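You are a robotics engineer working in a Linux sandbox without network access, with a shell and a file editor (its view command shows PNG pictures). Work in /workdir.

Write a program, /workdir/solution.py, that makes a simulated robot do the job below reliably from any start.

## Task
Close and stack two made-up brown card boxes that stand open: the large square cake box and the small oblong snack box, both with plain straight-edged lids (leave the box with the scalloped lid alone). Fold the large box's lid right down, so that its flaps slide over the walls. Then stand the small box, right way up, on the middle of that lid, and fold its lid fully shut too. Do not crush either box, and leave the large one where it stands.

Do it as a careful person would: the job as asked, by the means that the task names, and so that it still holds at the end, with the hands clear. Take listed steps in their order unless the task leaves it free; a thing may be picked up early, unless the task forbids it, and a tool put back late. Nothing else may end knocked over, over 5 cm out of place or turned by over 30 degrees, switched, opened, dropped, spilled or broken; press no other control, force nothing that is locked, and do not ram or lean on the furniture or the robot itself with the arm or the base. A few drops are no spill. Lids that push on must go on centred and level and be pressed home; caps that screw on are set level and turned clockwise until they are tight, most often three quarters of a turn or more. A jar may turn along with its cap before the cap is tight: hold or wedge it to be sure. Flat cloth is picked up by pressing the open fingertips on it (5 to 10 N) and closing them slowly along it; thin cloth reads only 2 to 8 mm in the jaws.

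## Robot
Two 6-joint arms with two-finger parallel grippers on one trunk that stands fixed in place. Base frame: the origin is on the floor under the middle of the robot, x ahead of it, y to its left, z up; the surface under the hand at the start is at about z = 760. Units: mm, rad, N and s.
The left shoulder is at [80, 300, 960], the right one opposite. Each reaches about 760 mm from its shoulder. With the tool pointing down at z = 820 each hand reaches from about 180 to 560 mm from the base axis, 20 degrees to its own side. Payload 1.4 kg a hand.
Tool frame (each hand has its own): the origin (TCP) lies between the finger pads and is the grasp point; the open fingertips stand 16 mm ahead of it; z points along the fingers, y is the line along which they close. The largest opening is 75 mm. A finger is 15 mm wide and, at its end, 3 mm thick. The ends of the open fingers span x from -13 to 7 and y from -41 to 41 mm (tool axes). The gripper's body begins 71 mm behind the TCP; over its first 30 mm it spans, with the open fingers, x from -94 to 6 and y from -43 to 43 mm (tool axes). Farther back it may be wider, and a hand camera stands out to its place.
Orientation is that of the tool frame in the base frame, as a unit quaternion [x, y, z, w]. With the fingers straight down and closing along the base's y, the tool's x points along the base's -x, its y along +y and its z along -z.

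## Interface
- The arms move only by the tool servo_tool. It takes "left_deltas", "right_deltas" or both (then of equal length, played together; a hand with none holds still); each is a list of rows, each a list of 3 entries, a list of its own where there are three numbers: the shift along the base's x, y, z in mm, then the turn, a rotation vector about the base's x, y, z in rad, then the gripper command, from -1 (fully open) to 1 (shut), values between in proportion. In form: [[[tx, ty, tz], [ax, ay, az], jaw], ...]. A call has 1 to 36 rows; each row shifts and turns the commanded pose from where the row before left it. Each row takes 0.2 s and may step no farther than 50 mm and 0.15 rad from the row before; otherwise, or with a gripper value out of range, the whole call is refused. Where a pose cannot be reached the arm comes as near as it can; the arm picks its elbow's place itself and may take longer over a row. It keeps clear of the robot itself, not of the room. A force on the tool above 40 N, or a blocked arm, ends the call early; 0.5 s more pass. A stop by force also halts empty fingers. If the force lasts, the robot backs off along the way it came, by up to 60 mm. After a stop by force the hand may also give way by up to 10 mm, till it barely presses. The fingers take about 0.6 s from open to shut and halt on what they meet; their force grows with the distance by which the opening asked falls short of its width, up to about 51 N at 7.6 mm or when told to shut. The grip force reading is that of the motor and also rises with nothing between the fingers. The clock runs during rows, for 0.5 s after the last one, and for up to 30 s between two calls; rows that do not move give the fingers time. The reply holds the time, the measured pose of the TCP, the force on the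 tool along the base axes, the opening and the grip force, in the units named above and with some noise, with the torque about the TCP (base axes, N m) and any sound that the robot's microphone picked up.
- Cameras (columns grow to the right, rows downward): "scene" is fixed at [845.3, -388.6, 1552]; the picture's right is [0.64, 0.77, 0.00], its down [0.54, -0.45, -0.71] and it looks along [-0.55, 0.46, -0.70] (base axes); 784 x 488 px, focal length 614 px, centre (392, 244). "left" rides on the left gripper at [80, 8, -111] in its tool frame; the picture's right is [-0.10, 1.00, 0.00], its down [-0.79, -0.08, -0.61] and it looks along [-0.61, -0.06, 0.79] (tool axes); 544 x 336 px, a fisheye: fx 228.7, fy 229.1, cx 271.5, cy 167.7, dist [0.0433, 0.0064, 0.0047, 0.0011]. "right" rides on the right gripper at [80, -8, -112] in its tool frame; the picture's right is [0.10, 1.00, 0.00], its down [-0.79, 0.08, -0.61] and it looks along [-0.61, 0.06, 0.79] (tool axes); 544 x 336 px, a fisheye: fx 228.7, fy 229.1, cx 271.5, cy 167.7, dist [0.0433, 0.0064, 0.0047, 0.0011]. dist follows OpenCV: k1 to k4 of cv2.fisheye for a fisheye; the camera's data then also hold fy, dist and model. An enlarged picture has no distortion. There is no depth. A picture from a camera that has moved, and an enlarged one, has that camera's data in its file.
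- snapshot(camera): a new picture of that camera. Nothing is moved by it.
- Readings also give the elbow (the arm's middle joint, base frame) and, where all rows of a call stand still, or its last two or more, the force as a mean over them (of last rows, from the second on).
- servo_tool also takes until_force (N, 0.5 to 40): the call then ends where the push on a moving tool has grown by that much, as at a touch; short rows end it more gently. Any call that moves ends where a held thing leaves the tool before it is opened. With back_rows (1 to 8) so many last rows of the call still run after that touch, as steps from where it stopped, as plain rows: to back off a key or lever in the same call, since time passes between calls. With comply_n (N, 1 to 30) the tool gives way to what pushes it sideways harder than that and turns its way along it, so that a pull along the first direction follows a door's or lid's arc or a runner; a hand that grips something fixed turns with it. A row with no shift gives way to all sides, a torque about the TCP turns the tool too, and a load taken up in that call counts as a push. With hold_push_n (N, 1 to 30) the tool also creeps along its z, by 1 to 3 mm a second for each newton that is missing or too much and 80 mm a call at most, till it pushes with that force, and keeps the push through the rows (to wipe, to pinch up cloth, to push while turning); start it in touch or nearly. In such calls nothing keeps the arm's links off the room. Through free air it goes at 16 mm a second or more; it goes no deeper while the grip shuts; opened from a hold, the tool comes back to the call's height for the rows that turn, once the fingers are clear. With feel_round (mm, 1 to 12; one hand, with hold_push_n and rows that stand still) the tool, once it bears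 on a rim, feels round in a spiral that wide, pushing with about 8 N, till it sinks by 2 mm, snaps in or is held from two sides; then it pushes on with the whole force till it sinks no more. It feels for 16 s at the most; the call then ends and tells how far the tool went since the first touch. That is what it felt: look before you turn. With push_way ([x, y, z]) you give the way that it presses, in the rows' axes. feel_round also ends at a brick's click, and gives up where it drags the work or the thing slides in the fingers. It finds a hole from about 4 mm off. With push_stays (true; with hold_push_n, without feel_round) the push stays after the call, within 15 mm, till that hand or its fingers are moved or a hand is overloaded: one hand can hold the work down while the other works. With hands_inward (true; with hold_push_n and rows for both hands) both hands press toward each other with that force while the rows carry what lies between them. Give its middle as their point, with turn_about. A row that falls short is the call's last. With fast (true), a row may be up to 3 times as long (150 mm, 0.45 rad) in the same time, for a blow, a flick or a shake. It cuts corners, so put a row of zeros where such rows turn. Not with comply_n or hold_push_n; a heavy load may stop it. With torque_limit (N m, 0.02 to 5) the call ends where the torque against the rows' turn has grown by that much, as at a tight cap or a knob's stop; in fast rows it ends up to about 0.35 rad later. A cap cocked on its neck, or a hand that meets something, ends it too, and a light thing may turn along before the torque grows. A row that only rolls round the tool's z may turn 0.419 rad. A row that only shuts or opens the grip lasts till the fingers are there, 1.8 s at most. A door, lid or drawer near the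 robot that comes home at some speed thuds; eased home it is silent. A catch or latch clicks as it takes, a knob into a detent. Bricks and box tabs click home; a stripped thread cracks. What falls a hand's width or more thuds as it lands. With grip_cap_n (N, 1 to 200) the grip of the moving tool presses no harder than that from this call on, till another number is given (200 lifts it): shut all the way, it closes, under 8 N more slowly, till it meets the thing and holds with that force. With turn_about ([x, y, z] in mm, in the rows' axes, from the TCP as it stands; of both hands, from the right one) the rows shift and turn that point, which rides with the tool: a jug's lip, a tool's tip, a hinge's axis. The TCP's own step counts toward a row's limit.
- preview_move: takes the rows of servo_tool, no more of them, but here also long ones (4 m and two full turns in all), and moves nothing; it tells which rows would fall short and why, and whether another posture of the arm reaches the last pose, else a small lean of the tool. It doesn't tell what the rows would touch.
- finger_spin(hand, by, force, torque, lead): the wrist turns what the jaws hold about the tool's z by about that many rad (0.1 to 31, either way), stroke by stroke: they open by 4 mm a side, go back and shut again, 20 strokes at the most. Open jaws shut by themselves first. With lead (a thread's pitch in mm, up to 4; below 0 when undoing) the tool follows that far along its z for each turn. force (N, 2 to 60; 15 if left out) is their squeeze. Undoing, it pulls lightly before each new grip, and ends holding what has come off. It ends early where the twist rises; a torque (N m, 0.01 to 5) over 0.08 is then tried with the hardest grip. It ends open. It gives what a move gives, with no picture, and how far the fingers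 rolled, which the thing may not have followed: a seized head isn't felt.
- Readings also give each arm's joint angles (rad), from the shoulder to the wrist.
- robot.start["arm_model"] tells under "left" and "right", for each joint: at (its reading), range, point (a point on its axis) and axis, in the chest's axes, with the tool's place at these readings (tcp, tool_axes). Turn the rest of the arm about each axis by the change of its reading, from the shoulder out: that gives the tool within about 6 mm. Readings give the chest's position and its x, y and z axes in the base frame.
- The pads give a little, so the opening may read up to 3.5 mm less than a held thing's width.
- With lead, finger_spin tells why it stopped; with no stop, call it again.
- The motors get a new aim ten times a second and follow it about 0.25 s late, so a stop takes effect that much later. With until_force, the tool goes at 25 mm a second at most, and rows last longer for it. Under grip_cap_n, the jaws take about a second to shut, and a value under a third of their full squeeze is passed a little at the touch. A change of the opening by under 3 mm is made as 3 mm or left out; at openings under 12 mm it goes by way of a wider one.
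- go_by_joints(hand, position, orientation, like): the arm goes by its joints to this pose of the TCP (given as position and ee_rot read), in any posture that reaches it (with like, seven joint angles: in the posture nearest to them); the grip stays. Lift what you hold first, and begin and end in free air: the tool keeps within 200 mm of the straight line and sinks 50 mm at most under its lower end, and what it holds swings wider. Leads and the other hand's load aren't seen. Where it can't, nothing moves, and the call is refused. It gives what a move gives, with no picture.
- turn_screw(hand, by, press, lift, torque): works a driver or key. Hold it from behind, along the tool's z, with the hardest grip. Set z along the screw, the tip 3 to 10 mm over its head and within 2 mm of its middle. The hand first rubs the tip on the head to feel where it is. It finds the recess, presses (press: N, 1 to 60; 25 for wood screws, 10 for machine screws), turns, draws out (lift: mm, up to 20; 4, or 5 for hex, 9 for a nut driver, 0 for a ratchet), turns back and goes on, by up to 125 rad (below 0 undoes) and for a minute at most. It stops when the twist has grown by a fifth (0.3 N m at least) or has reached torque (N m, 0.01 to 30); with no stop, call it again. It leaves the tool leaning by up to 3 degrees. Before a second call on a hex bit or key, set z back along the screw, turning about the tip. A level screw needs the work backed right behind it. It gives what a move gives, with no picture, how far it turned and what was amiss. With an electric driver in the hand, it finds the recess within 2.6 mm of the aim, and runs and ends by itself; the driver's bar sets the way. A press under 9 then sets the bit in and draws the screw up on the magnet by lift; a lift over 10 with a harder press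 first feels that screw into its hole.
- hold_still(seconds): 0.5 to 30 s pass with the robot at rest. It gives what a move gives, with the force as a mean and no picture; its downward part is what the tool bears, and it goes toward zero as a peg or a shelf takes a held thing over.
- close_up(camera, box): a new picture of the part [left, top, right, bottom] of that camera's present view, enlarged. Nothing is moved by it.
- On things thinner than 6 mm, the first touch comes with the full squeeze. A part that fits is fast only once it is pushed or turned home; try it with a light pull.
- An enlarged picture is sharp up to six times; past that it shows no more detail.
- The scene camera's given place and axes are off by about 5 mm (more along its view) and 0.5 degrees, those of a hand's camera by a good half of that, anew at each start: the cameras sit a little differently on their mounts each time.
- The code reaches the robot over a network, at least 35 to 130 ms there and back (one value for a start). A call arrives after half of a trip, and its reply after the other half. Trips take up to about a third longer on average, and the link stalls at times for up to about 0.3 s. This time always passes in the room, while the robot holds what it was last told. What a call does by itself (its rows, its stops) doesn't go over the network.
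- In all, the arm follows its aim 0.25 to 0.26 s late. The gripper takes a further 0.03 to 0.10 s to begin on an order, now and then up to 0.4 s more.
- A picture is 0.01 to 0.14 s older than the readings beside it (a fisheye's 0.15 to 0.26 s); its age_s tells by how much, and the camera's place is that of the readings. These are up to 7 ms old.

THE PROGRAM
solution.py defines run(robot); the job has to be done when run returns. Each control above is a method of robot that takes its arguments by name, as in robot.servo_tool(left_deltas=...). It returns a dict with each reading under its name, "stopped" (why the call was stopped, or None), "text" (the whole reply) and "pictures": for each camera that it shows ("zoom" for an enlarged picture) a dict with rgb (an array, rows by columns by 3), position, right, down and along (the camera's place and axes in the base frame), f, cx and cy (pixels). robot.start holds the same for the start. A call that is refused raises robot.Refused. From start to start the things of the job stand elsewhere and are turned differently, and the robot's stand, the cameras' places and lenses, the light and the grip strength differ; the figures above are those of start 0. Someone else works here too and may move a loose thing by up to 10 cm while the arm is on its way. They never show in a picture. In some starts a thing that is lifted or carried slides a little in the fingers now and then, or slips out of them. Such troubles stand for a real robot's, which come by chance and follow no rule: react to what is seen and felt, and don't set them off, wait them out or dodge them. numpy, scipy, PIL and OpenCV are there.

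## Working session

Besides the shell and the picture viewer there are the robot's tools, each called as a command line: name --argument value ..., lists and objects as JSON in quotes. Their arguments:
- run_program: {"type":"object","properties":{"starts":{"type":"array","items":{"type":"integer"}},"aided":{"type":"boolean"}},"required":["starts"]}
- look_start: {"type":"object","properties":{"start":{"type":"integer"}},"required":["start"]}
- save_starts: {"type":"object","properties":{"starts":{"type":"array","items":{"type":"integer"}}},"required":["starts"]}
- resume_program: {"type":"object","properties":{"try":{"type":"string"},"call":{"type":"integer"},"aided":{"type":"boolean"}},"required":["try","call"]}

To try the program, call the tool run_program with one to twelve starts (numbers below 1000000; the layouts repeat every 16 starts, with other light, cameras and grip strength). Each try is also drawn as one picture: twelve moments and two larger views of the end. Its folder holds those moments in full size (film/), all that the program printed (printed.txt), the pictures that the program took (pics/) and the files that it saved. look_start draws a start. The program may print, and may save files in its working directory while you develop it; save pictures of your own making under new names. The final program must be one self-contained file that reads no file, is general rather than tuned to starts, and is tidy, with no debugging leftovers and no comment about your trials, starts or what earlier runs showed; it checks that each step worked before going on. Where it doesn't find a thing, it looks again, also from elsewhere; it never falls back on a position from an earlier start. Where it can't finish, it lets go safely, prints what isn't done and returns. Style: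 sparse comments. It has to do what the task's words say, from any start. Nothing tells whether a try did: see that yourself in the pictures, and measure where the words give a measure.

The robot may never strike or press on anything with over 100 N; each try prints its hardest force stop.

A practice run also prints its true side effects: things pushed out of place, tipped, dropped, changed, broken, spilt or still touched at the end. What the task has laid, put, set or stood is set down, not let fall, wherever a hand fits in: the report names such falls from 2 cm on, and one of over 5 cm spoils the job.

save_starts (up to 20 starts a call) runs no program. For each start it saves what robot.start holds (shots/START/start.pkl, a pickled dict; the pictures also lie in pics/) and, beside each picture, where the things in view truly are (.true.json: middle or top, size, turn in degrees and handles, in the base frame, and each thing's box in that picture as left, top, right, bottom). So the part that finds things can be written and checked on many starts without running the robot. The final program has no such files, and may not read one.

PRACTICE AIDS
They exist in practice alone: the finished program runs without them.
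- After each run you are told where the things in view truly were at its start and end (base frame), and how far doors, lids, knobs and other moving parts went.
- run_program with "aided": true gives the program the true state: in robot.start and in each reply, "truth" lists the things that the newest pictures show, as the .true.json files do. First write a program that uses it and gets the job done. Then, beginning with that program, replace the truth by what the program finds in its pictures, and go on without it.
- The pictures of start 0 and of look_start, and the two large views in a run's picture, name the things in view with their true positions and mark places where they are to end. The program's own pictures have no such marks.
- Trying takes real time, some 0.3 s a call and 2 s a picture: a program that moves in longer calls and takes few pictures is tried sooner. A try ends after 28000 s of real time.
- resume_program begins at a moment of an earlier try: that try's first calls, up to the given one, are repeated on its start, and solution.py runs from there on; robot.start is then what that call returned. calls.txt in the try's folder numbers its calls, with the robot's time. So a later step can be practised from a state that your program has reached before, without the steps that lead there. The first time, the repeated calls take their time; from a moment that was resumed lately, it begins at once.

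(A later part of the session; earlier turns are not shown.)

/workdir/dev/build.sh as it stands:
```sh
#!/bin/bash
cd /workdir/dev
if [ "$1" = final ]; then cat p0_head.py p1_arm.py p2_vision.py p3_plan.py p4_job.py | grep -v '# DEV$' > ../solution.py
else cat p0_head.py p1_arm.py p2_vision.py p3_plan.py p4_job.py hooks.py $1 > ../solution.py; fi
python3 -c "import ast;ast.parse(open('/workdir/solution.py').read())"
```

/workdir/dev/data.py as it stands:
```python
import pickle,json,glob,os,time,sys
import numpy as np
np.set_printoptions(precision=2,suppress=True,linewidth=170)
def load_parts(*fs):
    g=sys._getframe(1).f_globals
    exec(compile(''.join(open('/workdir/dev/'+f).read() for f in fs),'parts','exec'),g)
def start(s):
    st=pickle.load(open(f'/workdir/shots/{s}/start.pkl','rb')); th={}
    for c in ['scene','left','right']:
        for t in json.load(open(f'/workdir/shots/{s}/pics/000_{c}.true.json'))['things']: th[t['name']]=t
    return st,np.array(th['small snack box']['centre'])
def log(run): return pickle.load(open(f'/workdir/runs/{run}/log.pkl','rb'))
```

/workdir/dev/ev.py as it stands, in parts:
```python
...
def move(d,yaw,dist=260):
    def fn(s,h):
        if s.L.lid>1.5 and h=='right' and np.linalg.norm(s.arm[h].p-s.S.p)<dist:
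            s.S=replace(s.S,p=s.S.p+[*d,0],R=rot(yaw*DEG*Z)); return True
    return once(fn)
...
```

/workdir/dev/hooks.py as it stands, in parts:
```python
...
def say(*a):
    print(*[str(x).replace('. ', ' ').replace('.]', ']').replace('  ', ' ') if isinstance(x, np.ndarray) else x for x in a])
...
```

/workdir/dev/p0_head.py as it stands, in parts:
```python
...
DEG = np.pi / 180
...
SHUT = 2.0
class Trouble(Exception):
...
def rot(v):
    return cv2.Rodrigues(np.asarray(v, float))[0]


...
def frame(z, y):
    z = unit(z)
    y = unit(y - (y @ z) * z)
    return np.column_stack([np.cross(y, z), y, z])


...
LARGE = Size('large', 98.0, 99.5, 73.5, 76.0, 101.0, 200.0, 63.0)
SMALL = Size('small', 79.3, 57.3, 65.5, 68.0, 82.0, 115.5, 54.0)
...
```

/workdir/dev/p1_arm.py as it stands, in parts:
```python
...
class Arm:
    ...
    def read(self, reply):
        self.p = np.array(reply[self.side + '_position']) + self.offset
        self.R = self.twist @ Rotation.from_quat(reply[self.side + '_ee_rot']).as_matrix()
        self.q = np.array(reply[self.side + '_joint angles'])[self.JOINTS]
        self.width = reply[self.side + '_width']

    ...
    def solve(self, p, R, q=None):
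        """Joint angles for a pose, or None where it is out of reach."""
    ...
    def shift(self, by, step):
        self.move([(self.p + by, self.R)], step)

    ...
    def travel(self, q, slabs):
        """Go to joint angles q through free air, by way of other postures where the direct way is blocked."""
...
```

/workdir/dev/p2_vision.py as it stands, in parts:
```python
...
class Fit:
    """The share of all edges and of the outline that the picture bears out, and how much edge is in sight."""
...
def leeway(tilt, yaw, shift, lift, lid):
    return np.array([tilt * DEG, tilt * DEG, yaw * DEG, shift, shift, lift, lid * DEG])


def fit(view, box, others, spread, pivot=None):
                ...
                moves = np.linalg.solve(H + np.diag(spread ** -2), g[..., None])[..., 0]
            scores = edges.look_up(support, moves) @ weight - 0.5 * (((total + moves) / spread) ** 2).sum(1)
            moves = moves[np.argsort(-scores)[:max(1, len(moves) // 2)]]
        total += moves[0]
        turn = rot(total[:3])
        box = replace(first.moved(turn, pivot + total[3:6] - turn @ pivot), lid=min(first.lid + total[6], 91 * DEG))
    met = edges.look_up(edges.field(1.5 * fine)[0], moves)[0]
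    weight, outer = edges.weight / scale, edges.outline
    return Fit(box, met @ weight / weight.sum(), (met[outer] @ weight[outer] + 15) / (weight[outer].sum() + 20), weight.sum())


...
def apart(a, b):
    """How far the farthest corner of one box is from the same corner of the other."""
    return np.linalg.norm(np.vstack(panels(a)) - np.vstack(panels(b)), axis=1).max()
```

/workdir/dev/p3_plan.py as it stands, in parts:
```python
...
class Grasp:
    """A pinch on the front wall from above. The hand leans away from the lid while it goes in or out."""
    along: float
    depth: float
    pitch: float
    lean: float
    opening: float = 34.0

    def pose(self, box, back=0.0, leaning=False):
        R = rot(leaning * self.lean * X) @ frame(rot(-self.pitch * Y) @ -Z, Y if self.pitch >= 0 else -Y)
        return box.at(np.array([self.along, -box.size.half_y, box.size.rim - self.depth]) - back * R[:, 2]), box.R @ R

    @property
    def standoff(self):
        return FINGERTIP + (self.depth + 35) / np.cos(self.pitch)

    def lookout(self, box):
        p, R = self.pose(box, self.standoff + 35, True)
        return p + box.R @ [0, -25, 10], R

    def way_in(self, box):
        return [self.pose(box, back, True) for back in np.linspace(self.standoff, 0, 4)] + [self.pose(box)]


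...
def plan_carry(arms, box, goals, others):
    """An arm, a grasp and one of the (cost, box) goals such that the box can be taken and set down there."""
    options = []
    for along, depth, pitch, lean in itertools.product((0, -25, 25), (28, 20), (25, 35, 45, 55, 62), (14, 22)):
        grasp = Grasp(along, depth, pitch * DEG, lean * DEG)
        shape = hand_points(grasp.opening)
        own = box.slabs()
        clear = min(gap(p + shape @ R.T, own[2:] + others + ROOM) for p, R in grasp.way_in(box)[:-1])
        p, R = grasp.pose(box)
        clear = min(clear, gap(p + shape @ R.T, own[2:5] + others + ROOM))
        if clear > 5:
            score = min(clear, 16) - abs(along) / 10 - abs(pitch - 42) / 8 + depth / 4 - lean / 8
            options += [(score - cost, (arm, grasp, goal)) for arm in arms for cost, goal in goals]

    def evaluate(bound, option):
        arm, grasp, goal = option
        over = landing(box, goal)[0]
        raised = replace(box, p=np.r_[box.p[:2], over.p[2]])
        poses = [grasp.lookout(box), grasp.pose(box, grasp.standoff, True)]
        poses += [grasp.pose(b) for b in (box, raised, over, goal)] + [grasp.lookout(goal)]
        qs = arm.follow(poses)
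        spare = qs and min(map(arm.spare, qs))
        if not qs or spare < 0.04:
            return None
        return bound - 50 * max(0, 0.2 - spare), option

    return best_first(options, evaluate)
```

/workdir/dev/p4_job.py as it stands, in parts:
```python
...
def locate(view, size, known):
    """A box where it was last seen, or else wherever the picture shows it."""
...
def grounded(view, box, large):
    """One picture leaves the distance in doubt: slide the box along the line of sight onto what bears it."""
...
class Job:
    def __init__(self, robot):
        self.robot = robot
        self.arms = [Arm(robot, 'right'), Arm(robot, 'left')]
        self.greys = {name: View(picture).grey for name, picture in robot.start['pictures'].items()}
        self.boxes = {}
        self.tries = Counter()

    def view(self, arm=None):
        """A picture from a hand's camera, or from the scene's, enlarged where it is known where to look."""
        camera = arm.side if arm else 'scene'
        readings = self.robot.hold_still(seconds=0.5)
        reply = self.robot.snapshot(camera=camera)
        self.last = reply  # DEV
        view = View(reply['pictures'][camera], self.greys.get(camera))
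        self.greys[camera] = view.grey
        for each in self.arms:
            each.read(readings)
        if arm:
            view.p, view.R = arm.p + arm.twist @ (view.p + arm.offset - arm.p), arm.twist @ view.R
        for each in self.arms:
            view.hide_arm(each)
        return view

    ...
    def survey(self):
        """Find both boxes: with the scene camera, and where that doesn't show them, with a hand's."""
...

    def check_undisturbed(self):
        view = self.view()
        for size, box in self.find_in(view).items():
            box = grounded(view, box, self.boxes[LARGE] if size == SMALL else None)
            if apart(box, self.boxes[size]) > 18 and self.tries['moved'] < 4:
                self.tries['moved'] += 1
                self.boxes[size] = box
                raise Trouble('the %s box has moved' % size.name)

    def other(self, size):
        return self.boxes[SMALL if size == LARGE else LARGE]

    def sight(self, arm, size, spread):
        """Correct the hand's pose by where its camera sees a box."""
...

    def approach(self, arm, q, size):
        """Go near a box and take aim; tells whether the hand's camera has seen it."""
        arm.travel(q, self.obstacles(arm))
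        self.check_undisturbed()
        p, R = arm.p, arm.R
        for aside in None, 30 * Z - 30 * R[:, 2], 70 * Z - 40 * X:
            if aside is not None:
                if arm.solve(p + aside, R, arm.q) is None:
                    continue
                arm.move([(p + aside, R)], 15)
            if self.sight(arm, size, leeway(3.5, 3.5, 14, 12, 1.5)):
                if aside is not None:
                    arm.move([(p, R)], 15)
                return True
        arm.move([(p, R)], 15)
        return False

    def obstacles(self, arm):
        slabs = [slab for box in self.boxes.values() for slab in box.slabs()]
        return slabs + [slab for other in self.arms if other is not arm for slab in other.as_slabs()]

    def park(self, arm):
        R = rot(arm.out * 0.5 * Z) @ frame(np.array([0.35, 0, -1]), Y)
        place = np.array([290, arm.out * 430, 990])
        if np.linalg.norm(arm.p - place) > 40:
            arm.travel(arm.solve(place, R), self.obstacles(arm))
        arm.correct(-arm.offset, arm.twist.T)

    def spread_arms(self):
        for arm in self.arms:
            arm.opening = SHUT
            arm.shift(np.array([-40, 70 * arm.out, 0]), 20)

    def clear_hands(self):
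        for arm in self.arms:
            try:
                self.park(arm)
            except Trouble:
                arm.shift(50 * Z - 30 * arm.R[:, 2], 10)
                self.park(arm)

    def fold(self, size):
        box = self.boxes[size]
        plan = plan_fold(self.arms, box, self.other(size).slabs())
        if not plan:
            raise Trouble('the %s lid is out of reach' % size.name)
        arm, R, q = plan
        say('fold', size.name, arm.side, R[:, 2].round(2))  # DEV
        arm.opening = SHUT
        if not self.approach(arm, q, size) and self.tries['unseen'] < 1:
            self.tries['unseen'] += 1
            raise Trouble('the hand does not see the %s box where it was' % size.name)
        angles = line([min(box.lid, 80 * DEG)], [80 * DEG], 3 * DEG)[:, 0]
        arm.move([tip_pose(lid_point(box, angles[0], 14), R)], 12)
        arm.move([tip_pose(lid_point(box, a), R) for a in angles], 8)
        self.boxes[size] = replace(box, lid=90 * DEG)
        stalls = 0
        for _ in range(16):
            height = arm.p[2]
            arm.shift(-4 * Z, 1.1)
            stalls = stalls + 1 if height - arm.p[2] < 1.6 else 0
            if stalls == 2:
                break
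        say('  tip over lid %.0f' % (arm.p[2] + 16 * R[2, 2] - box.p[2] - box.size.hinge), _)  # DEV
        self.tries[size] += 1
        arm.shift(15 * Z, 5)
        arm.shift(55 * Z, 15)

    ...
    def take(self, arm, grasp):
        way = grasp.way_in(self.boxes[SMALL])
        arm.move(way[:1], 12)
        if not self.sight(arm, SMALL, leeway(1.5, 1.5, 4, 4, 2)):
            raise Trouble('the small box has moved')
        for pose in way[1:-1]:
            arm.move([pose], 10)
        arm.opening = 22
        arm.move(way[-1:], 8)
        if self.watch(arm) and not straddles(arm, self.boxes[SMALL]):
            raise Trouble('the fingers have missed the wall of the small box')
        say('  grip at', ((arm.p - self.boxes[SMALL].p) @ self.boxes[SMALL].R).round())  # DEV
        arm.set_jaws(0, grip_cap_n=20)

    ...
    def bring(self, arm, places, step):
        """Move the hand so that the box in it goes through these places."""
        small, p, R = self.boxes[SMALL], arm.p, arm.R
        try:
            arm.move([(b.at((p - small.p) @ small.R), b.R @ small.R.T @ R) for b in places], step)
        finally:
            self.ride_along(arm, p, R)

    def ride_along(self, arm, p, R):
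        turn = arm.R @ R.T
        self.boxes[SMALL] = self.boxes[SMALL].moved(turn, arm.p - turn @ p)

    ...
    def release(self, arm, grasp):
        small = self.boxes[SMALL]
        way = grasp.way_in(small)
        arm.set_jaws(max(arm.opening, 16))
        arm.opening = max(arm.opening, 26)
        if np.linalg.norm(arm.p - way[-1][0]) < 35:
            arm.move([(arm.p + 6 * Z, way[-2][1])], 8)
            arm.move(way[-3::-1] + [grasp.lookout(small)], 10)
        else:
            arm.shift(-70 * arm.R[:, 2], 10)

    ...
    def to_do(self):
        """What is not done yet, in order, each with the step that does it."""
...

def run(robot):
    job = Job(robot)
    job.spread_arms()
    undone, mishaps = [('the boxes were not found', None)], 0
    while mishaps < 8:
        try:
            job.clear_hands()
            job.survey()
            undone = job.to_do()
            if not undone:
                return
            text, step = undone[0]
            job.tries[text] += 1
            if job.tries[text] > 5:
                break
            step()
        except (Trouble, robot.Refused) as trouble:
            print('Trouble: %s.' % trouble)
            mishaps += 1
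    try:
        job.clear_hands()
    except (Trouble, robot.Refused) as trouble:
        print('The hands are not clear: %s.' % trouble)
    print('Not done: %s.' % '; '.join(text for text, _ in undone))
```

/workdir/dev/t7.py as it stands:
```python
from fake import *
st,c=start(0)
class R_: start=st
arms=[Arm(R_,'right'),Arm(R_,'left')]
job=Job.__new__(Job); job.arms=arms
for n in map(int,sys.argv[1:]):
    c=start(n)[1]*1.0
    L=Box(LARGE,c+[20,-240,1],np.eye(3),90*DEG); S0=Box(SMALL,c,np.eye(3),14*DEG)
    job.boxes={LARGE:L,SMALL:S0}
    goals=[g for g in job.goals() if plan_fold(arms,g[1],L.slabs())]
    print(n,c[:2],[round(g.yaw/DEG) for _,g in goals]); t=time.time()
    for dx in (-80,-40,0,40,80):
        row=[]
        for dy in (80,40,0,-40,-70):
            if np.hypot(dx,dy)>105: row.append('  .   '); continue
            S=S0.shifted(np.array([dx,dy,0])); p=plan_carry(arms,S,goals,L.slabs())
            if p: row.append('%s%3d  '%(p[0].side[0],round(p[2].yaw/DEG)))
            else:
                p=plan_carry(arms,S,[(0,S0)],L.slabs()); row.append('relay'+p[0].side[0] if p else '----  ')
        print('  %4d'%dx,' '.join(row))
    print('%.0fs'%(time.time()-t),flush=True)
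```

```bash
cd /workdir/dev && python3 - <<'EOF'
p=open('p3_plan.py').read()
p=p.replace("    opening: float = 34.0\n","    opening: float\n")
p=p.replace("""    for along, depth, pitch, lean in itertools.product((0, -25, 25), (28, 20), (25, 35, 45, 55, 62), (14, 22)):
        grasp = Grasp(along, depth, pitch * DEG, lean * DEG)
""","""    roomy, cramped = itertools.product((28, 20), (14, 22), [34]), itertools.product((10, 4), (8, 14), [20])
    for along, pitch, (depth, lean, opening) in itertools.product((0, -25, 25), (25, 35, 45, 55, 62), [*roomy, *cramped]):
        grasp = Grasp(along, depth, pitch * DEG, lean * DEG, opening)
""")
p=p.replace("+ depth / 4 - lean / 8","+ depth / 4 - lean / 8 + opening")
p=p.replace("frame(rot(-self.pitch * Y) @ -Z, Y if self.pitch >= 0 else -Y)","frame(rot(-self.pitch * Y) @ -Z, Y)")
open('p3_plan.py','w').write(p)
p=open('p4_job.py').read()
a=p.index('    def check_undisturbed'); b=p.index('    def other(')
p=p[:a]+'''    def check_undisturbed(self, *sizes):
        view = self.view()
        for size in sizes:
            box = locate(view, size, self.boxes)
            box = box and grounded(view, box, self.boxes[LARGE] if size == SMALL else None)
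            if box and apart(box, self.boxes[size]) > 18 and self.alarms < 3:
                self.alarms += 1
                self.boxes[size] = box
                raise Trouble('the %s box has moved' % size.name)

'''+p[b:]
a=p.index('    def approach'); b=p.index('    def obstacles(')
p=p[:a]+'''    def approach(self, arm, q, size):
        """Go near a box and take aim; tells whether the hand's camera has seen it."""
        arm.travel(q, self.obstacles(arm))
        self.check_undisturbed(LARGE, SMALL)
        p, R, spread = arm.p, arm.R, leeway(3.5, 3.5, 14, 12, 1.5)
        seen = self.sight(arm, size, spread)
        for aside in 30 * (Z - R[:, 2]), 70 * Z - 40 * X:
            if not seen and arm.solve(p + aside, R, arm.q) is not None:
                arm.move([(p + aside, R)], 15)
                seen = self.sight(arm, size, spread)
                arm.move([(p, R)], 15)
        return seen

'''+p[b:]
p=p.replace("""        self.tries = Counter()
""","""        self.tries, self.pressed, self.unseen = Counter(), Counter(), Counter()
        self.alarms = 0
""")
p=p.replace("""and self.tries['unseen'] < 1:
            self.tries['unseen'] += 1
""","""and not self.unseen[size]:
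            self.unseen[size] += 1
""").replace("self.tries[size]","self.pressed[size]")
p=p.replace("        arm.opening = 22\n","        arm.opening = min(grasp.opening, 22)\n")
p=p.replace("arm.opening = max(arm.opening, 26)","arm.opening = max(arm.opening, min(grasp.opening, 26))")
p=p.replace("""            self.ride_along(arm, p, R)
            say('  at'""","""            self.ride_along(arm, p, R)
            if not sighted:
                self.check_undisturbed(LARGE)
            say('  at'""")
p=p.replace('''A picture from a hand's camera, or from the scene's, enlarged where it is known where to look.''','''A picture from this arm's camera, or else from the scene's.''')
a=p.index('def run(robot)')
p=p[:a]+'''def run(robot):
    job = Job(robot)
    undone, mishaps = [('the boxes were not found', None)], 0
    while mishaps < 7:
        try:
            job.clear_hands()
            job.survey()
            undone = job.to_do()
            if not undone:
                return
            text, step = undone[0]
            job.tries[text] += 1
            if job.tries[text] > 5:
                break
            step()
        except (Trouble, robot.Refused) as trouble:
            print('Trouble: %s.' % trouble)
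            mishaps += 1
    try:
        job.clear_hands()
    except (Trouble, robot.Refused) as trouble:
        print('The hands are not clear: %s.' % trouble)
    print('Not done: %s.' % '; '.join(text for text, _ in undone))
'''
a=p.index('    def spread_arms'); b=p.index('    def fold(')
p=p[:a]+'''    def clear_hands(self):
        for arm in self.arms:
            if arm.opening > 60:
                arm.opening = SHUT
                arm.shift(np.array([-40, 70 * arm.out, 0]), 20)
        for arm in self.arms:
            try:
                self.park(arm)
            except Trouble:
                arm.shift(50 * Z - 30 * arm.R[:, 2], 10)
                self.park(arm)

'''+p[b:]
open('p4_job.py','w').write(p)
EOF
./build.sh; sed -i 's/for dy in (80,40,0,-40,-70):/for dy in (0,-30,-40,-50,-60):/; s/job.goals() if plan_fold(arms,g\[1\],L.slabs())/job.goals()/' t7.py; sed -i "s/row.append('%s%3d  '%(p\[0\].side\[0\],round(p\[2\].yaw\/DEG)))/row.append('%s%d,%d,%d,%d'%(p[0].side[0],p[1].along,p[1].depth,round(p[1].pitch\/DEG),round(p[1].lean\/DEG)))/" t7.py; (timeout 560 python3 t7.py 0 > /tmp/a.txt 2>&1 &  timeout 560 python3 t7.py 6 > /tmp/b.txt 2>&1; wait); cat /tmp/a.txt /tmp/b.txt
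```

```text
0 [500. 140.] [-45, -30, -15, 0, 15, 30, 45, 60, 75, 90]
   -80 r0,28,45,14 r-25,20,45,14 r-25,20,45,14 r-25,28,45,14 r-25,28,45,14
   -40 r0,28,45,14 r-25,20,45,14 r-25,4,45,14 r-25,10,45,8 ----  
     0 r0,28,45,14 r0,10,35,14 r0,4,35,14 ----   ----  
    40 r0,20,55,14 r0,4,45,14 r0,4,45,14 ----   ----  
    80 r0,20,55,14 r-25,10,45,14 r0,10,55,8 ----   ----  
12s
6 [550.  40.] [-15, 0, 15, 30, 45, 60, 75, 90]
   -80 r0,28,45,14 r-25,20,45,14 r-25,20,45,14 r-25,28,45,14 r-25,28,45,14
   -40 r0,28,45,14 r-25,20,45,14 r-25,4,45,14 r-25,10,45,8 ----  
     0 r0,28,45,14 r-25,20,25,14 r0,4,35,14 ----   ----  
    40 r0,28,45,14 r0,4,45,14 r0,4,45,14 ----   ----  
    80 r0,20,55,14 r-25,4,45,14 r0,10,45,8 ----   ----  
12s
```

```bash
cd /workdir/dev && ./build.sh final && cp ../solution.py /tmp/final.py && python3 -m pyflakes ../solution.py 2>&1 | head; grep -n "say(\|note(\|DEV\|open(\|pickle\|truth" ../solution.py; wc -l ../solution.py; awk 'length>125' ../solution.py | cut -c1-60; sed -n '/^OFF_MIDDLE/,/def fold/p' ../solution.py
```

```text
python3.13: No module named pyflakes
1067 ../solution.py
    return Fit(box, met @ weight / weight.sum(), (met[outer]
OFF_MIDDLE = 12.0


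def lid_middle(large):
    return large.at([0, -2, large.size.hinge])


def off_middle(small, large):
    return (small.p - lid_middle(large)) @ large.R


def stands_on(small, large):
    off = off_middle(small, large)
    return small.tilt < 6 * DEG and abs(off[2]) < 12 and np.abs(off[:2]).max() < large.size.half_x


def at_height(box, z):
    return replace(box, p=np.r_[box.p[:2], z])


def straddles(arm, box):
    """Whether the box's front wall lies between the fingers."""
    x, y, z = (arm.p - box.p) @ box.R
    return abs(x) < box.size.half_x and abs(y + box.size.half_y) < 14 and z < box.size.rim + 5


def locate(view, size, known):
    """A box where it was last seen, or else wherever the picture shows it."""
    others = [box for s, box in known.items() if s != size]
    loose = leeway(4, 8, 16, 12, 8) if view.fisheye else leeway(1.5, 7, 14, 6, 8)
    fits = [fit(view, known[size], others, loose)] if size in known else []
    if fits and fits[0].support < 0.82:
        fits += [fit(view, known[size].shifted(20 * way), others, loose) for way in (X, -X, Y, -Y)]
        fits = [max(fits, key=lambda f: f.good * f.support)]
    if not (fits and fits[0].good and fits[0].outline > 0.72):
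        floors = [TABLE] + [lid_middle(box)[2] for box in others if box.size == LARGE and box.lid > 80 * DEG]
        lids = [5 * DEG, 25 * DEG, 45 * DEG] + ([known[size].lid] if fits else [])
        shapes = [Box(size, z * Z, rot(yaw * DEG * Z), lid) for z in floors for lid in lids for yaw in range(0, 360, 15)]
        fits += [fit(view, box, others, loose) for box in candidates(view, shapes, others, 12)]
        fits = [f for f in fits if f.support > 0.7]
    best = max(fits, key=lambda f: (f.support - 0.3) * f.shown, default=None)
    return best.box if best and best.good and best.shown > 550 else None


def levelled(box):
    """A box that looks nearly level stands on something flat."""
    turn, middle = rot(np.cross(box.R[:, 2], Z)), box.at([0, 0, box.size.rim])
    return box.moved(turn, middle - turn @ middle) if box.tilt < 6 * DEG else box


def grounded(view, box, large):
    """One picture leaves the distance in doubt: slide the box along the line of sight onto what bears it."""
    box = levelled(box)
    low = panels(box)[0][:, 2].min()
    floors = [TABLE + 1] + ([lid_middle(large)[2]] if large else [])
    floor = min(floors, key=lambda z: abs(z - low))
    ray = box.at([0, 0, box.size.rim]) - view.p
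    return box.shifted(ray * (floor - low) / min(ray[2], -0.3 * np.linalg.norm(ray)))


class Job:
    def __init__(self, robot):
        self.robot = robot
        self.arms = [Arm(robot, 'right'), Arm(robot, 'left')]
        self.greys = {name: View(picture).grey for name, picture in robot.start['pictures'].items()}
        self.boxes = {}
        self.tries, self.pressed, self.unseen = Counter(), Counter(), Counter()
        self.alarms = 0

    def view(self, arm=None):
        """A picture from this arm's camera, or else from the scene's."""
        camera = arm.side if arm else 'scene'
        readings = self.robot.hold_still(seconds=0.5)
        reply = self.robot.snapshot(camera=camera)
        view = View(reply['pictures'][camera], self.greys.get(camera))
        self.greys[camera] = view.grey
        for each in self.arms:
            each.read(readings)
        if arm:
            view.p, view.R = arm.p + arm.twist @ (view.p + arm.offset - arm.p), arm.twist @ view.R
        for each in self.arms:
            view.hide_arm(each)
        return view

    def enlarged(self, view, boxes):
        uv = view.project(np.vstack([v for box in boxes for v in panels(box)]))
        whole = np.array(view.shade.shape[::-1])
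        half = min(1, max(0.2, 1.15 * ((uv.max(0) - uv.min(0)) / whole).max())) * whole / 2
        middle = np.clip((uv.max(0) + uv.min(0)) / 2, half, whole - half)
        reply = self.robot.close_up(camera='scene', box=[int(v) for v in (*(middle - half), *(middle + half))])
        zoom = View(reply['pictures']['zoom'], view.grey)
        for arm in self.arms:
            zoom.hide_arm(arm)
        return zoom

    def find_in(self, view):
        found = {}
        for size in LARGE, SMALL:
            box = locate(view, size, {**self.boxes, **found})
            if box:
                found[size] = box
        return found

    def survey(self):
        """Find both boxes: with the scene camera, and where that doesn't show them, with a hand's."""
        view = self.view()
        found = self.find_in(view)
        if len(found) == 2:
            zoom = self.enlarged(view, found.values())
            for size, other in (LARGE, SMALL), (SMALL, LARGE):
                closer = fit(zoom, levelled(found[size]), [found[other]], leeway(0.5, 2, 4, 5, 3))
                if closer.good:
                    found[size] = closer.box
        seen = {}
        for size, box in found.items():
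            seen[size] = grounded(view, box, seen.get(LARGE, self.boxes.get(LARGE)) if size == SMALL else None)
        self.boxes.update(seen)
        if len(seen) < 2:
            self.look_from_above(seen)

    def look_from_above(self, seen):
        for (x, y, heading), arm in itertools.product([(330, 170, 0.42), (280, 50, 0.3)], self.arms):
            R = rot(-arm.out * heading * Z) @ frame(np.array([0.5, 0, -1]), Y)
            arm.travel(arm.solve(np.array([x, arm.out * y, 1090]), R), self.obstacles(arm))
            view = self.view(arm)
            found = self.find_in(view)
            self.park(arm)
            if not found:
                continue
            anchor = next((size for size in found if size in seen), None)
            if anchor:
                turn = seen[anchor].R @ found[anchor].R.T
                shift = seen[anchor].p - turn @ found[anchor].p
            else:
                turn = rot(np.cross(next(iter(found.values())).R[:, 2], Z))
                shift = view.p - turn @ view.p
            for size in found:
                if size not in seen:
                    large = seen.get(LARGE, self.boxes.get(LARGE)) if size == SMALL else None
                    seen[size] = grounded(view, found[size].moved(turn, shift), large)
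            self.boxes.update(seen)
            if len(seen) == 2:
                return
        raise Trouble('the %s box was not found' % (SMALL if LARGE in seen else LARGE).name)

    def check_undisturbed(self, *sizes):
        view = self.view()
        for size in sizes:
            box = locate(view, size, self.boxes)
            box = box and grounded(view, box, self.boxes[LARGE] if size == SMALL else None)
            if box and apart(box, self.boxes[size]) > 18 and self.alarms < 3:
                self.alarms += 1
                self.boxes[size] = box
                raise Trouble('the %s box has moved' % size.name)

    def other(self, size):
        return self.boxes[SMALL if size == LARGE else LARGE]

    def sight(self, arm, size, spread):
        """Correct the hand's pose by where its camera sees a box."""
        box, view = self.boxes[size], self.view(arm)
        seen = fit(view, box, [self.other(size)], spread, arm.p)
        turn = box.R @ seen.box.R.T
        shift = box.p - arm.p - turn @ (seen.box.p - arm.p)
        if not seen.good or np.abs(np.r_[rotvec(turn), shift] / spread[:6]).max() > 3.5:
            return False
        arm.correct(shift, turn)
        return True

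    def approach(self, arm, q, size):
        """Go near a box and take aim; tells whether the hand's camera has seen it."""
        arm.travel(q, self.obstacles(arm))
        self.check_undisturbed(LARGE, SMALL)
        p, R, spread = arm.p, arm.R, leeway(3.5, 3.5, 14, 12, 1.5)
        seen = self.sight(arm, size, spread)
        for aside in 30 * (Z - R[:, 2]), 70 * Z - 40 * X:
            if not seen and arm.solve(p + aside, R, arm.q) is not None:
                arm.move([(p + aside, R)], 15)
                seen = self.sight(arm, size, spread)
                arm.move([(p, R)], 15)
        return seen

    def obstacles(self, arm):
        slabs = [slab for box in self.boxes.values() for slab in box.slabs()]
        return slabs + [slab for other in self.arms if other is not arm for slab in other.as_slabs()]

    def park(self, arm):
        R = rot(arm.out * 0.5 * Z) @ frame(np.array([0.35, 0, -1]), Y)
        place = np.array([290, arm.out * 430, 990])
        if np.linalg.norm(arm.p - place) > 40:
            arm.travel(arm.solve(place, R), self.obstacles(arm))
        arm.correct(-arm.offset, arm.twist.T)

    def clear_hands(self):
        for arm in self.arms:
            if arm.opening > 60:
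                arm.opening = SHUT
                arm.shift(np.array([-40, 70 * arm.out, 0]), 20)
        for arm in self.arms:
            try:
                self.park(arm)
            except Trouble:
                arm.shift(50 * Z - 30 * arm.R[:, 2], 10)
                self.park(arm)

    def fold(self, size):
```

```bash
cd /workdir/dev && (timeout 560 python3 ev.py 0 move1 drop2 f1 n3 > /tmp/a.txt 2>&1 &  timeout 560 python3 fake.py 3 6b > /tmp/b.txt 2>&1; wait); cat /tmp/a.txt /tmp/b.txt
```

```text
move1 ['Trouble: the small box has moved.'] END L 90.0 S 90.0 off [ 1.  2. 76.] yaw -15 t 98 calls 66 hits {'S': 56}
drop2 ['Trouble: the right arm was stopped (left the tool).'] END L 90.0 S 90.0 off [-0.  2. 76.] yaw 0 t 100 calls 81 hits {'S': 69}
f1 ['Trouble: the right arm was stopped (left the tool).'] END L 90.0 S 90.0 off [-0.  2. 76.] yaw 0 t 108 calls 82 hits {'S': 105}
n3 [] END L 90.0 S 90.0 off [-0. -3. 76.] yaw -0 t 96 calls 71 hits {'S': 49}
END L 90.0 S 90.0 off [-0.  2. 76.] yaw 0 t 77 calls 61 hits {'S': 49} 39s
END L 90.0 S 90.0 off [-1.  1. 76.] yaw 0 t 102 calls 74 hits {'S': 51} 51s
```

```bash
cd /workdir/dev && python3 - <<'EOF'
p=open('p2_vision.py').read()
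p=p.replace("""    return Fit(box, met @ weight / weight.sum(), (met[outer] @ weight[outer] + 15) / (weight[outer].sum() + 20), weight.sum())
""","""    outline = (met[outer] @ weight[outer] + 15) / (weight[outer].sum() + 20)
    return Fit(box, met @ weight / weight.sum(), outline, weight.sum())
""")
open('p2_vision.py','w').write(p)
p=open('p4_job.py').read()
p=p.replace("""    def clear_hands(self):
""","""    def clear_hands(self):
        \"\"\"Park both arms. Hands that are still wide open, beside boxes not yet found, first draw straight outward.\"\"\"
""")
open('p4_job.py','w').write(p)
EOF
./build.sh final && timeout 300 python3 fake.py 9 && cp ../solution.py bak/final_v1.py && md5sum ../solution.py
```

```text
END L 90.0 S 90.0 off [-0.  2. 76.] yaw 0 t 78 calls 61 hits {'S': 50} 21s
f0335cc475f57d0c292a3918d88a6311  ../solution.py
```

run_program --starts '[5006,20015,304,77777,4098,123459,900004,6005,45670,999991]' --aided false

```text
start 5006: the program ran to its end; ended at 138 s after 83 calls; force stops 0; side effects: none; picture: runs/022_start5006/film.png
truly, at the start (base frame, mm): second large cake box lid middle [417.0, -106.0, 920.0], turned to 34.4 degrees (shut 90.0, open -30.0); small snack box middle [400.0, 90.0, 760.0], turned 0.0 degrees; top of the cake box stack top [417.0, -104.0, 920.0], turned 0.0 degrees; second small snack box lid middle [400.0, 134.0, 884.0], turned to 14.0 degrees (shut 90.0, open -30.0); second large cake box front wall middle [419.0, -249.0, 799.0], turned to 89.3 degrees (shut 0.0, open 90.0); second large cake box left front flap middle [324.0, -213.0, 799.0], turned to 89.7 degrees (shut 0.0, open 90.0); second large cake box front skirt middle [416.0, -187.0, 986.0], turned to 89.3 degrees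 (shut 0.0, open 90.0); second large cake box right front flap middle [515.0, -213.0, 802.0], turned to 89.7 degrees (shut 0.0, open 90.0); second small snack box back wall middle [400.0, 147.0, 794.0], turned to 89.3 degrees (shut 0.0, open 90.0); second large cake box left skirt middle [317.0, -132.0, 901.0], turned to 89.3 degrees (shut 0.0, open 90.0); second large cake box left wall middle [322.0, -150.0, 797.0], turned to 89.3 degrees (shut 0.0, open 90.0); second large cake box right lid flap middle [515.0, -178.0, 976.0], turned to 89.3 degrees (shut 0.0, open 90.0); large cake box middle [420.0, -150.0, 762.0], turned 0.0 degrees; second large cake box right skirt middle [518.0, -132.0, 905.0], turned to 89.3 degrees (shut 0.0, open 90.0); second small snack box left skirt middle [318.0, 107.0, 878.0], turned to 89.3 degrees (shut 0.0, open 90.0); second large cake box right wall middle [517.0, -150.0, 801.0], turned to 89.3 degrees (shut 0.0, open 90.0)
truly, at the end (base frame, mm): second large cake box lid middle [420.0, -153.0, 837.0], turned to 89.8 degrees (shut 90.0, open -30.0); small snack box middle [423.0, -155.0, 838.0], turned 1.0 degrees; second small snack box lid middle [423.0, -158.0, 904.0], turned to 90.1 degrees (shut 90.0, open -30.0); second small snack box left lid flap middle [343.0, -202.0, 877.0], turned to 89.3 degrees (shut 0.0, open 90.0); second large cake box left lid flap middle [322.0, -237.0, 804.0], turned to 89.3 degrees (shut 0.0, open 90.0); second small snack box front skirt middle [424.0, -215.0, 875.0], turned to 89.3 degrees (shut 0.0, open 90.0); second small snack box left front flap middle [346.0, -187.0, 871.0], turned to 89.6 degrees (shut 0.0, open 90.0); second small snack box front wall middle [424.0, -213.0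, 869.0], turned to 89.3 degrees (shut 0.0, open 90.0); second large cake box front skirt middle [420.0, -252.0, 803.0], turned to 89.3 degrees (shut 0.0, open 90.0); second large cake box front wall middle [420.0, -249.0, 797.0], turned to 89.6 degrees (shut 0.0, open 90.0); second small snack box left skirt middle [341.0, -159.0, 877.0], turned to 89.3 degrees (shut 0.0, open 90.0); second small snack box left wall middle [344.0, -157.0, 871.0], turned to 89.4 degrees (shut 0.0, open 90.0); sixth folded box blank right back flap middle [504.0, 561.0, 772.0], turned to -0.3 degrees (shut 0.0, open 90.0); second small snack box right lid flap middle [504.0, -199.0, 877.0], turned to 89.3 degrees (shut 0.0, open 90.0); second small snack box left back flap middle [345.0, -125.0, 870.0], turned to 89.6 degrees (shut 0.0, open 90.0); second large cake box left skirt middle [320.0, -153.0, 805.0], turned to 89.3 degrees (shut 0.0, open 90.0)
truly, parts that move: second large cake box lid turns from 90 (shut) to -30 (open) degrees: 34.4 at the start, 34.4 to 89.8 on the way, 89.8 at the end; second small snack box lid turns from 90 (shut) to -30 (open) degrees: 14 at the start, 14 to 90.1 on the way, 90.1 at the end; second large cake box front wall turns from 0 (shut) to 90 (open) degrees: 89.3 at the start, 89.3 to 89.6 on the way, 89.6 at the end; second large cake box left front flap turns from 0 (shut) to 90 (open) degrees: 89.7 at the start, 89.7 to 89.7 on the way, 89.7 at the end; second large cake box front skirt turns from 0 (shut) to 90 (open) degrees: 89.3 at the start, 89.3 to 89.3 on the way, 89.3 at the end; second large cake box right front flap turns from 0 (shut) to 90 (open) degrees: 89.7 at the start, 89.7 to 89.7 on the way, 89.7 at the end; second small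 snack box back wall turns from 0 (shut) to 90 (open) degrees: 89.3 at the start, 89.3 to 90.7 on the way, 90.7 at the end; second large cake box left skirt turns from 0 (shut) to 90 (open) degrees: 89.3 at the start, 89.3 to 89.3 on the way, 89.3 at the end

start 20015: the program ran to its end; ended at 143 s after 85 calls; force stops 0; side effects: none; picture: runs/022_start20015/film.png
truly, at the start (base frame, mm): second large cake box lid middle [467.0, -106.0, 920.0], turned to 34.4 degrees (shut 90.0, open -30.0); small snack box middle [450.0, 90.0, 760.0], turned 0.0 degrees; top of the cake box stack top [467.0, -104.0, 920.0], turned 0.0 degrees; second small snack box lid middle [450.0, 134.0, 884.0], turned to 14.0 degrees (shut 90.0, open -30.0); second large cake box front wall middle [469.0, -249.0, 799.0], turned to 89.3 degrees (shut 0.0, open 90.0); second large cake box left front flap middle [374.0, -213.0, 799.0], turned to 89.7 degrees (shut 0.0, open 90.0); second large cake box left lid flap middle [368.0, -178.0, 972.0], turned to 89.3 degrees (shut 0.0, open 90.0); second large cake box front skirt middle [466.0, -187.0, 986.0], turned to 89.3 degrees (shut 0.0, open 90.0); second large cake box left skirt middle [367.0, -132.0, 901.0], turned to 89.3 degrees (shut 0.0, open 90.0); second large cake box left wall middle [372.0, -150.0, 797.0], turned to 89.3 degrees (shut 0.0, open 90.0); second small snack box back wall middle [450.0, 147.0, 794.0], turned to 89.3 degrees (shut 0.0, open 90.0); second small snack box left skirt middle [368.0, 107.0, 878.0], turned to 89.3 degrees (shut 0.0, open 90.0); second small snack box left back flap middle [373.0, 122.0, 792.0], turned to 89.6 degrees (shut 0.0, open 90.0); second large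 cake box right front flap middle [565.0, -213.0, 802.0], turned to 89.7 degrees (shut 0.0, open 90.0); second small snack box left lid flap middle [370.0, 99.0, 920.0], turned to 89.3 degrees (shut 0.0, open 90.0); large cake box middle [470.0, -150.0, 762.0], turned 0.0 degrees
truly, at the end (base frame, mm): second large cake box lid middle [472.0, -155.0, 837.0], turned to 89.8 degrees (shut 90.0, open -30.0); small snack box middle [477.0, -150.0, 838.0], turned 0.0 degrees; second small snack box lid middle [477.0, -154.0, 905.0], turned to 90.1 degrees (shut 90.0, open -30.0); second small snack box left lid flap middle [397.0, -196.0, 877.0], turned to 89.3 degrees (shut 0.0, open 90.0); second large cake box left lid flap middle [373.0, -239.0, 804.0], turned to 89.3 degrees (shut 0.0, open 90.0); second small snack box front skirt middle [477.0, -211.0, 875.0], turned to 89.3 degrees (shut 0.0, open 90.0); second small snack box front wall middle [477.0, -208.0, 870.0], turned to 89.3 degrees (shut 0.0, open 90.0); second small snack box left skirt middle [395.0, -153.0, 877.0], turned to 89.3 degrees (shut 0.0, open 90.0); second large cake box front skirt middle [472.0, -254.0, 803.0], turned to 89.3 degrees (shut 0.0, open 90.0); second small snack box left wall middle [398.0, -151.0, 871.0], turned to 89.4 degrees (shut 0.0, open 90.0); second large cake box front wall middle [472.0, -251.0, 797.0], turned to 89.6 degrees (shut 0.0, open 90.0); second large cake box left skirt middle [371.0, -154.0, 805.0], turned to 89.3 degrees (shut 0.0, open 90.0); second large cake box left wall middle [374.0, -152.0, 799.0], turned to 89.5 degrees (shut 0.0, open 90.0); second small snack box left back flap middle [399.0, -119.0, 870.0], turned to 89.6 degrees (shut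 0.0, open 90.0); sixth folded box blank right back flap middle [554.0, 561.0, 772.0], turned to -0.3 degrees (shut 0.0, open 90.0); second small snack box right lid flap middle [557.0, -196.0, 877.0], turned to 89.3 degrees (shut 0.0, open 90.0)
truly, parts that move: second large cake box lid turns from 90 (shut) to -30 (open) degrees: 34.4 at the start, 34.4 to 89.8 on the way, 89.8 at the end; second small snack box lid turns from 90 (shut) to -30 (open) degrees: 14 at the start, 14 to 90.1 on the way, 90.1 at the end; second large cake box front wall turns from 0 (shut) to 90 (open) degrees: 89.3 at the start, 89.3 to 89.6 on the way, 89.6 at the end; second large cake box left front flap turns from 0 (shut) to 90 (open) degrees: 89.7 at the start, 89.7 to 89.7 on the way, 89.7 at the end; second large cake box left lid flap turns from 0 (shut) to 90 (open) degrees: 89.3 at the start, 89.3 to 89.3 on the way, 89.3 at the end; second large cake box front skirt turns from 0 (shut) to 90 (open) degrees: 89.3 at the start, 89.3 to 89.3 on the way, 89.3 at the end; second large cake box left skirt turns from 0 (shut) to 90 (open) degrees: 89.3 at the start, 89.3 to 89.3 on the way, 89.3 at the end; second large cake box left wall turns from 0 (shut) to 90 (open) degrees: 89.3 at the start, 89.3 to 89.5 on the way, 89.5 at the end

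start 304: the program ran to its end; ended at 139 s after 86 calls; force stops 0; side effects: none; picture: runs/022_start304/film.png
truly, at the start (base frame, mm): second large cake box lid middle [517.0, -56.0, 920.0], turned to 34.4 degrees (shut 90.0, open -30.0); small snack box middle [500.0, 140.0, 760.0], turned 0.0 degrees; top of the cake box stack top [517.0, -54.0, 920.0], turned 0.0 degrees; second small snack box lid middle [500.0, 184.0, 884.0], turned to 14.0 degrees (shut 90.0, open -30.0); second small snack box left skirt middle [418.0, 157.0, 878.0], turned to 89.3 degrees (shut 0.0, open 90.0); second small snack box left lid flap middle [420.0, 149.0, 920.0], turned to 89.3 degrees (shut 0.0, open 90.0); second small snack box left back flap middle [423.0, 172.0, 792.0], turned to 89.6 degrees (shut 0.0, open 90.0); second large cake box left front flap middle [424.0, -163.0, 799.0], turned to 89.7 degrees (shut 0.0, open 90.0); second small snack box back wall middle [500.0, 197.0, 794.0], turned to 89.3 degrees (shut 0.0, open 90.0); second large cake box front wall middle [519.0, -199.0, 799.0], turned to 89.3 degrees (shut 0.0, open 90.0); second small snack box left wall middle [421.0, 140.0, 793.0], turned to 89.3 degrees (shut 0.0, open 90.0); second small snack box front skirt middle [500.0, 144.0, 934.0], turned to 89.3 degrees (shut 0.0, open 90.0); second large cake box left lid flap middle [418.0, -128.0, 972.0], turned to 89.3 degrees (shut 0.0, open 90.0); second small snack box left front flap middle [423.0, 110.0, 795.0], turned to 89.6 degrees (shut 0.0, open 90.0); second large cake box left wall middle [422.0, -100.0, 797.0], turned to 89.3 degrees (shut 0.0, open 90.0); second large cake box left skirt middle [417.0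, -82.0, 901.0], turned to 89.3 degrees (shut 0.0, open 90.0)
truly, at the end (base frame, mm): second large cake box lid middle [520.0, -103.0, 837.0], turned to 89.8 degrees (shut 90.0, open -30.0); small snack box middle [522.0, -107.0, 838.0], turned 0.0 degrees; second small snack box lid middle [522.0, -111.0, 904.0], turned to 90.1 degrees (shut 90.0, open -30.0); second large cake box left lid flap middle [421.0, -187.0, 804.0], turned to 89.3 degrees (shut 0.0, open 90.0); second small snack box left lid flap middle [442.0, -153.0, 877.0], turned to 89.3 degrees (shut 0.0, open 90.0); second small snack box left front flap middle [445.0, -138.0, 871.0], turned to 89.6 degrees (shut 0.0, open 90.0); scalloped lunch box right front flap middle [375.0, -728.0, 798.0], turned to 89.7 degrees (shut 0.0, open 90.0); second small snack box front skirt middle [522.0, -168.0, 875.0], turned to 89.3 degrees (shut 0.0, open 90.0); scalloped lunch box front wall middle [462.0, -691.0, 797.0], turned to 89.3 degrees (shut 0.0, open 90.0); second small snack box left skirt middle [440.0, -110.0, 877.0], turned to 89.3 degrees (shut 0.0, open 90.0); second small snack box front wall middle [522.0, -165.0, 869.0], turned to 89.3 degrees (shut 0.0, open 90.0); second large cake box front skirt middle [520.0, -202.0, 803.0], turned to 89.3 degrees (shut 0.0, open 90.0); second small snack box left wall middle [443.0, -108.0, 871.0], turned to 89.4 degrees (shut 0.0, open 90.0); second large cake box front wall middle [520.0, -199.0, 797.0], turned to 89.6 degrees (shut 0.0, open 90.0); second large cake box left skirt middle [420.0, -102.0, 805.0], turned to 89.3 degrees (shut 0.0, open 90.0); second large cake box left wall middle [423.0, -101.0, 799.0], turned to 89.5 degrees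 (shut 0.0, open 90.0)
truly, parts that move: second large cake box lid turns from 90 (shut) to -30 (open) degrees: 34.4 at the start, 34.4 to 89.8 on the way, 89.8 at the end; second small snack box lid turns from 90 (shut) to -30 (open) degrees: 14 at the start, 14 to 90.1 on the way, 90.1 at the end; second small snack box left skirt turns from 0 (shut) to 90 (open) degrees: 89.3 at the start, 89.3 to 89.3 on the way, 89.3 at the end; second small snack box left lid flap turns from 0 (shut) to 90 (open) degrees: 89.3 at the start, 89.3 to 89.3 on the way, 89.3 at the end; second small snack box left back flap turns from 0 (shut) to 90 (open) degrees: 89.6 at the start, 89.6 to 89.6 on the way, 89.6 at the end; second large cake box left front flap turns from 0 (shut) to 90 (open) degrees: 89.7 at the start, 89.7 to 89.7 on the way, 89.7 at the end; second small snack box back wall turns from 0 (shut) to 90 (open) degrees: 89.3 at the start, 89.3 to 90.7 on the way, 90.7 at the end; second large cake box front wall turns from 0 (shut) to 90 (open) degrees: 89.3 at the start, 89.3 to 89.6 on the way, 89.6 at the end

start 77777: the program ran to its end; ended at 140 s after 83 calls; force stops 0; side effects: none; picture: runs/022_start77777/film.png
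truly, at the start (base frame, mm): second large cake box lid middle [517.0, -6.0, 920.0], turned to 34.4 degrees (shut 90.0, open -30.0); small snack box middle [500.0, 190.0, 760.0], turned 0.0 degrees; top of the cake box stack top [517.0, -4.0, 920.0], turned 0.0 degrees; second small snack box lid middle [500.0, 234.0, 884.0], turned to 14.0 degrees (shut 90.0, open -30.0); second small snack box left skirt middle [418.0, 207.0, 878.0], turned to 89.3 degrees (shut 0.0, open 90.0); second small snack box left lid flap middle [420.0, 199.0, 920.0], turned to 89.3 degrees (shut 0.0, open 90.0); second small snack box left back flap middle [423.0, 222.0, 792.0], turned to 89.6 degrees (shut 0.0, open 90.0); second small snack box left wall middle [421.0, 190.0, 793.0], turned to 89.3 degrees (shut 0.0, open 90.0); second small snack box back wall middle [500.0, 247.0, 794.0], turned to 89.3 degrees (shut 0.0, open 90.0); second small snack box front skirt middle [500.0, 194.0, 934.0], turned to 89.3 degrees (shut 0.0, open 90.0); second small snack box left front flap middle [423.0, 160.0, 795.0], turned to 89.6 degrees (shut 0.0, open 90.0); second small snack box right skirt middle [582.0, 207.0, 878.0], turned to 89.3 degrees (shut 0.0, open 90.0); second large cake box left front flap middle [424.0, -113.0, 799.0], turned to 89.7 degrees (shut 0.0, open 90.0); second small snack box right lid flap middle [580.0, 199.0, 920.0], turned to 89.3 degrees (shut 0.0, open 90.0); second large cake box front wall middle [519.0, -149.0, 799.0], turned to 89.3 degrees (shut 0.0, open 90.0); second small snack box front wall middle [500.0, 133.0, 793.0], turned to 89.3 degrees (shut 0.0, open 90.0)
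truly, at the end (base frame, mm): second large cake box lid middle [523.0, -55.0, 837.0], turned to 89.8 degrees (shut 90.0, open -30.0); small snack box middle [527.0, -57.0, 838.0], turned 0.0 degrees; top of the cake box stack top [523.0, -54.0, 838.0], turned 0.0 degrees; second small snack box lid middle [527.0, -60.0, 904.0], turned to 90.1 degrees (shut 90.0, open -30.0); scalloped lunch box right front flap middle [375.0, -678.0, 798.0], turned to 89.7 degrees (shut 0.0, open 90.0); scalloped lunch box front wall middle [462.0, -641.0, 797.0], turned to 89.3 degrees (shut 0.0, open 90.0); scalloped lunch box right wall middle [376.0, -733.0, 797.0], turned to 89.3 degrees (shut 0.0, open 90.0); second large cake box left lid flap middle [424.0, -139.0, 804.0], turned to 89.3 degrees (shut 0.0, open 90.0); second small snack box left lid flap middle [447.0, -103.0, 877.0], turned to 89.3 degrees (shut 0.0, open 90.0); second small snack box left front flap middle [450.0, -88.0, 871.0], turned to 89.6 degrees (shut 0.0, open 90.0); scalloped lunch box middle [465.0, -730.0, 760.0], turned -178.0 degrees; scalloped lunch box right skirt middle [376.0, -837.0, 926.0], turned to 89.3 degrees (shut 0.0, open 90.0); scalloped lunch box right back flap middle [379.0, -796.0, 795.0], turned to 89.7 degrees (shut 0.0, open 90.0); second large cake box front skirt middle [523.0, -154.0, 803.0], turned to 89.3 degrees (shut 0.0, open 90.0); second large cake box front wall middle [523.0, -151.0, 797.0], turned to 89.6 degrees (shut 0.0, open 90.0); second small snack box front skirt middle [528.0, -117.0, 875.0], turned to 89.3 degrees (shut 0.0, open 90.0)
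truly, parts that move: second large cake box lid turns from 90 (shut) to -30 (open) degrees: 34.4 at the start, 34.4 to 89.8 on the way, 89.8 at the end; second small snack box lid turns from 90 (shut) to -30 (open) degrees: 14 at the start, 14 to 90.1 on the way, 90.1 at the end; second small snack box left skirt turns from 0 (shut) to 90 (open) degrees: 89.3 at the start, 89.3 to 89.3 on the way, 89.3 at the end; second small snack box left lid flap turns from 0 (shut) to 90 (open) degrees: 89.3 at the start, 89.3 to 89.3 on the way, 89.3 at the end; second small snack box left back flap turns from 0 (shut) to 90 (open) degrees: 89.6 at the start, 89.6 to 89.6 on the way, 89.6 at the end; second small snack box left wall turns from 0 (shut) to 90 (open) degrees: 89.3 at the start, 89.3 to 89.4 on the way, 89.4 at the end; second small snack box back wall turns from 0 (shut) to 90 (open) degrees: 89.3 at the start, 89.3 to 90.7 on the way, 90.7 at the end; second small snack box front skirt turns from 0 (shut) to 90 (open) degrees: 89.3 at the start, 89.3 to 89.3 on the way, 89.3 at the end

start 4098: the program ran to its end; ended at 144 s after 87 calls; force stops 0; side effects: none; picture: runs/022_start4098/film.png
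truly, at the start (base frame, mm): second large cake box lid middle [467.0, -106.0, 920.0], turned to 34.4 degrees (shut 90.0, open -30.0); small snack box middle [450.0, 90.0, 760.0], turned 0.0 degrees; top of the cake box stack top [467.0, -104.0, 920.0], turned 0.0 degrees; second small snack box lid middle [450.0, 134.0, 884.0], turned to 14.0 degrees (shut 90.0, open -30.0); second large cake box front wall middle [469.0, -249.0, 799.0], turned to 89.3 degrees (shut 0.0, open 90.0); second large cake box left front flap middle [374.0, -213.0, 799.0], turned to 89.7 degrees (shut 0.0, open 90.0); second large cake box left lid flap middle [368.0, -178.0, 972.0], turned to 89.3 degrees (shut 0.0, open 90.0); second large cake box front skirt middle [466.0, -187.0, 986.0], turned to 89.3 degrees (shut 0.0, open 90.0); second large cake box left skirt middle [367.0, -132.0, 901.0], turned to 89.3 degrees (shut 0.0, open 90.0); second large cake box left wall middle [372.0, -150.0, 797.0], turned to 89.3 degrees (shut 0.0, open 90.0); second small snack box back wall middle [450.0, 147.0, 794.0], turned to 89.3 degrees (shut 0.0, open 90.0); second small snack box left skirt middle [368.0, 107.0, 878.0], turned to 89.3 degrees (shut 0.0, open 90.0); second small snack box left back flap middle [373.0, 122.0, 792.0], turned to 89.6 degrees (shut 0.0, open 90.0); second large cake box right front flap middle [565.0, -213.0, 802.0], turned to 89.7 degrees (shut 0.0, open 90.0); second small snack box left lid flap middle [370.0, 99.0, 920.0], turned to 89.3 degrees (shut 0.0, open 90.0); large cake box middle [470.0, -150.0, 762.0], turned 0.0 degrees
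truly, at the end (base frame, mm): second large cake box lid middle [472.0, -154.0, 837.0], turned to 89.8 degrees (shut 90.0, open -30.0); small snack box middle [473.0, -157.0, 838.0], turned 0.0 degrees; second small snack box lid middle [473.0, -160.0, 904.0], turned to 90.1 degrees (shut 90.0, open -30.0); second small snack box left lid flap middle [393.0, -202.0, 877.0], turned to 89.3 degrees (shut 0.0, open 90.0); second large cake box left lid flap middle [373.0, -239.0, 804.0], turned to 89.3 degrees (shut 0.0, open 90.0); second small snack box front skirt middle [473.0, -217.0, 875.0], turned to 89.3 degrees (shut 0.0, open 90.0); second small snack box front wall middle [473.0, -215.0, 869.0], turned to 89.3 degrees (shut 0.0, open 90.0); second small snack box left skirt middle [391.0, -159.0, 877.0], turned to 89.3 degrees (shut 0.0, open 90.0); second large cake box front skirt middle [472.0, -254.0, 803.0], turned to 89.3 degrees (shut 0.0, open 90.0); second small snack box left wall middle [394.0, -158.0, 871.0], turned to 89.4 degrees (shut 0.0, open 90.0); second large cake box front wall middle [472.0, -251.0, 797.0], turned to 89.6 degrees (shut 0.0, open 90.0); second small snack box left back flap middle [396.0, -126.0, 870.0], turned to 89.6 degrees (shut 0.0, open 90.0); second large cake box left skirt middle [371.0, -154.0, 805.0], turned to 89.3 degrees (shut 0.0, open 90.0); second large cake box left wall middle [375.0, -152.0, 799.0], turned to 89.5 degrees (shut 0.0, open 90.0); sixth folded box blank right back flap middle [554.0, 561.0, 772.0], turned to -0.3 degrees (shut 0.0, open 90.0); second small snack box right lid flap middle [553.0, -202.0, 877.0], turned to 89.3 degrees (shut 0.0, open 90.0)
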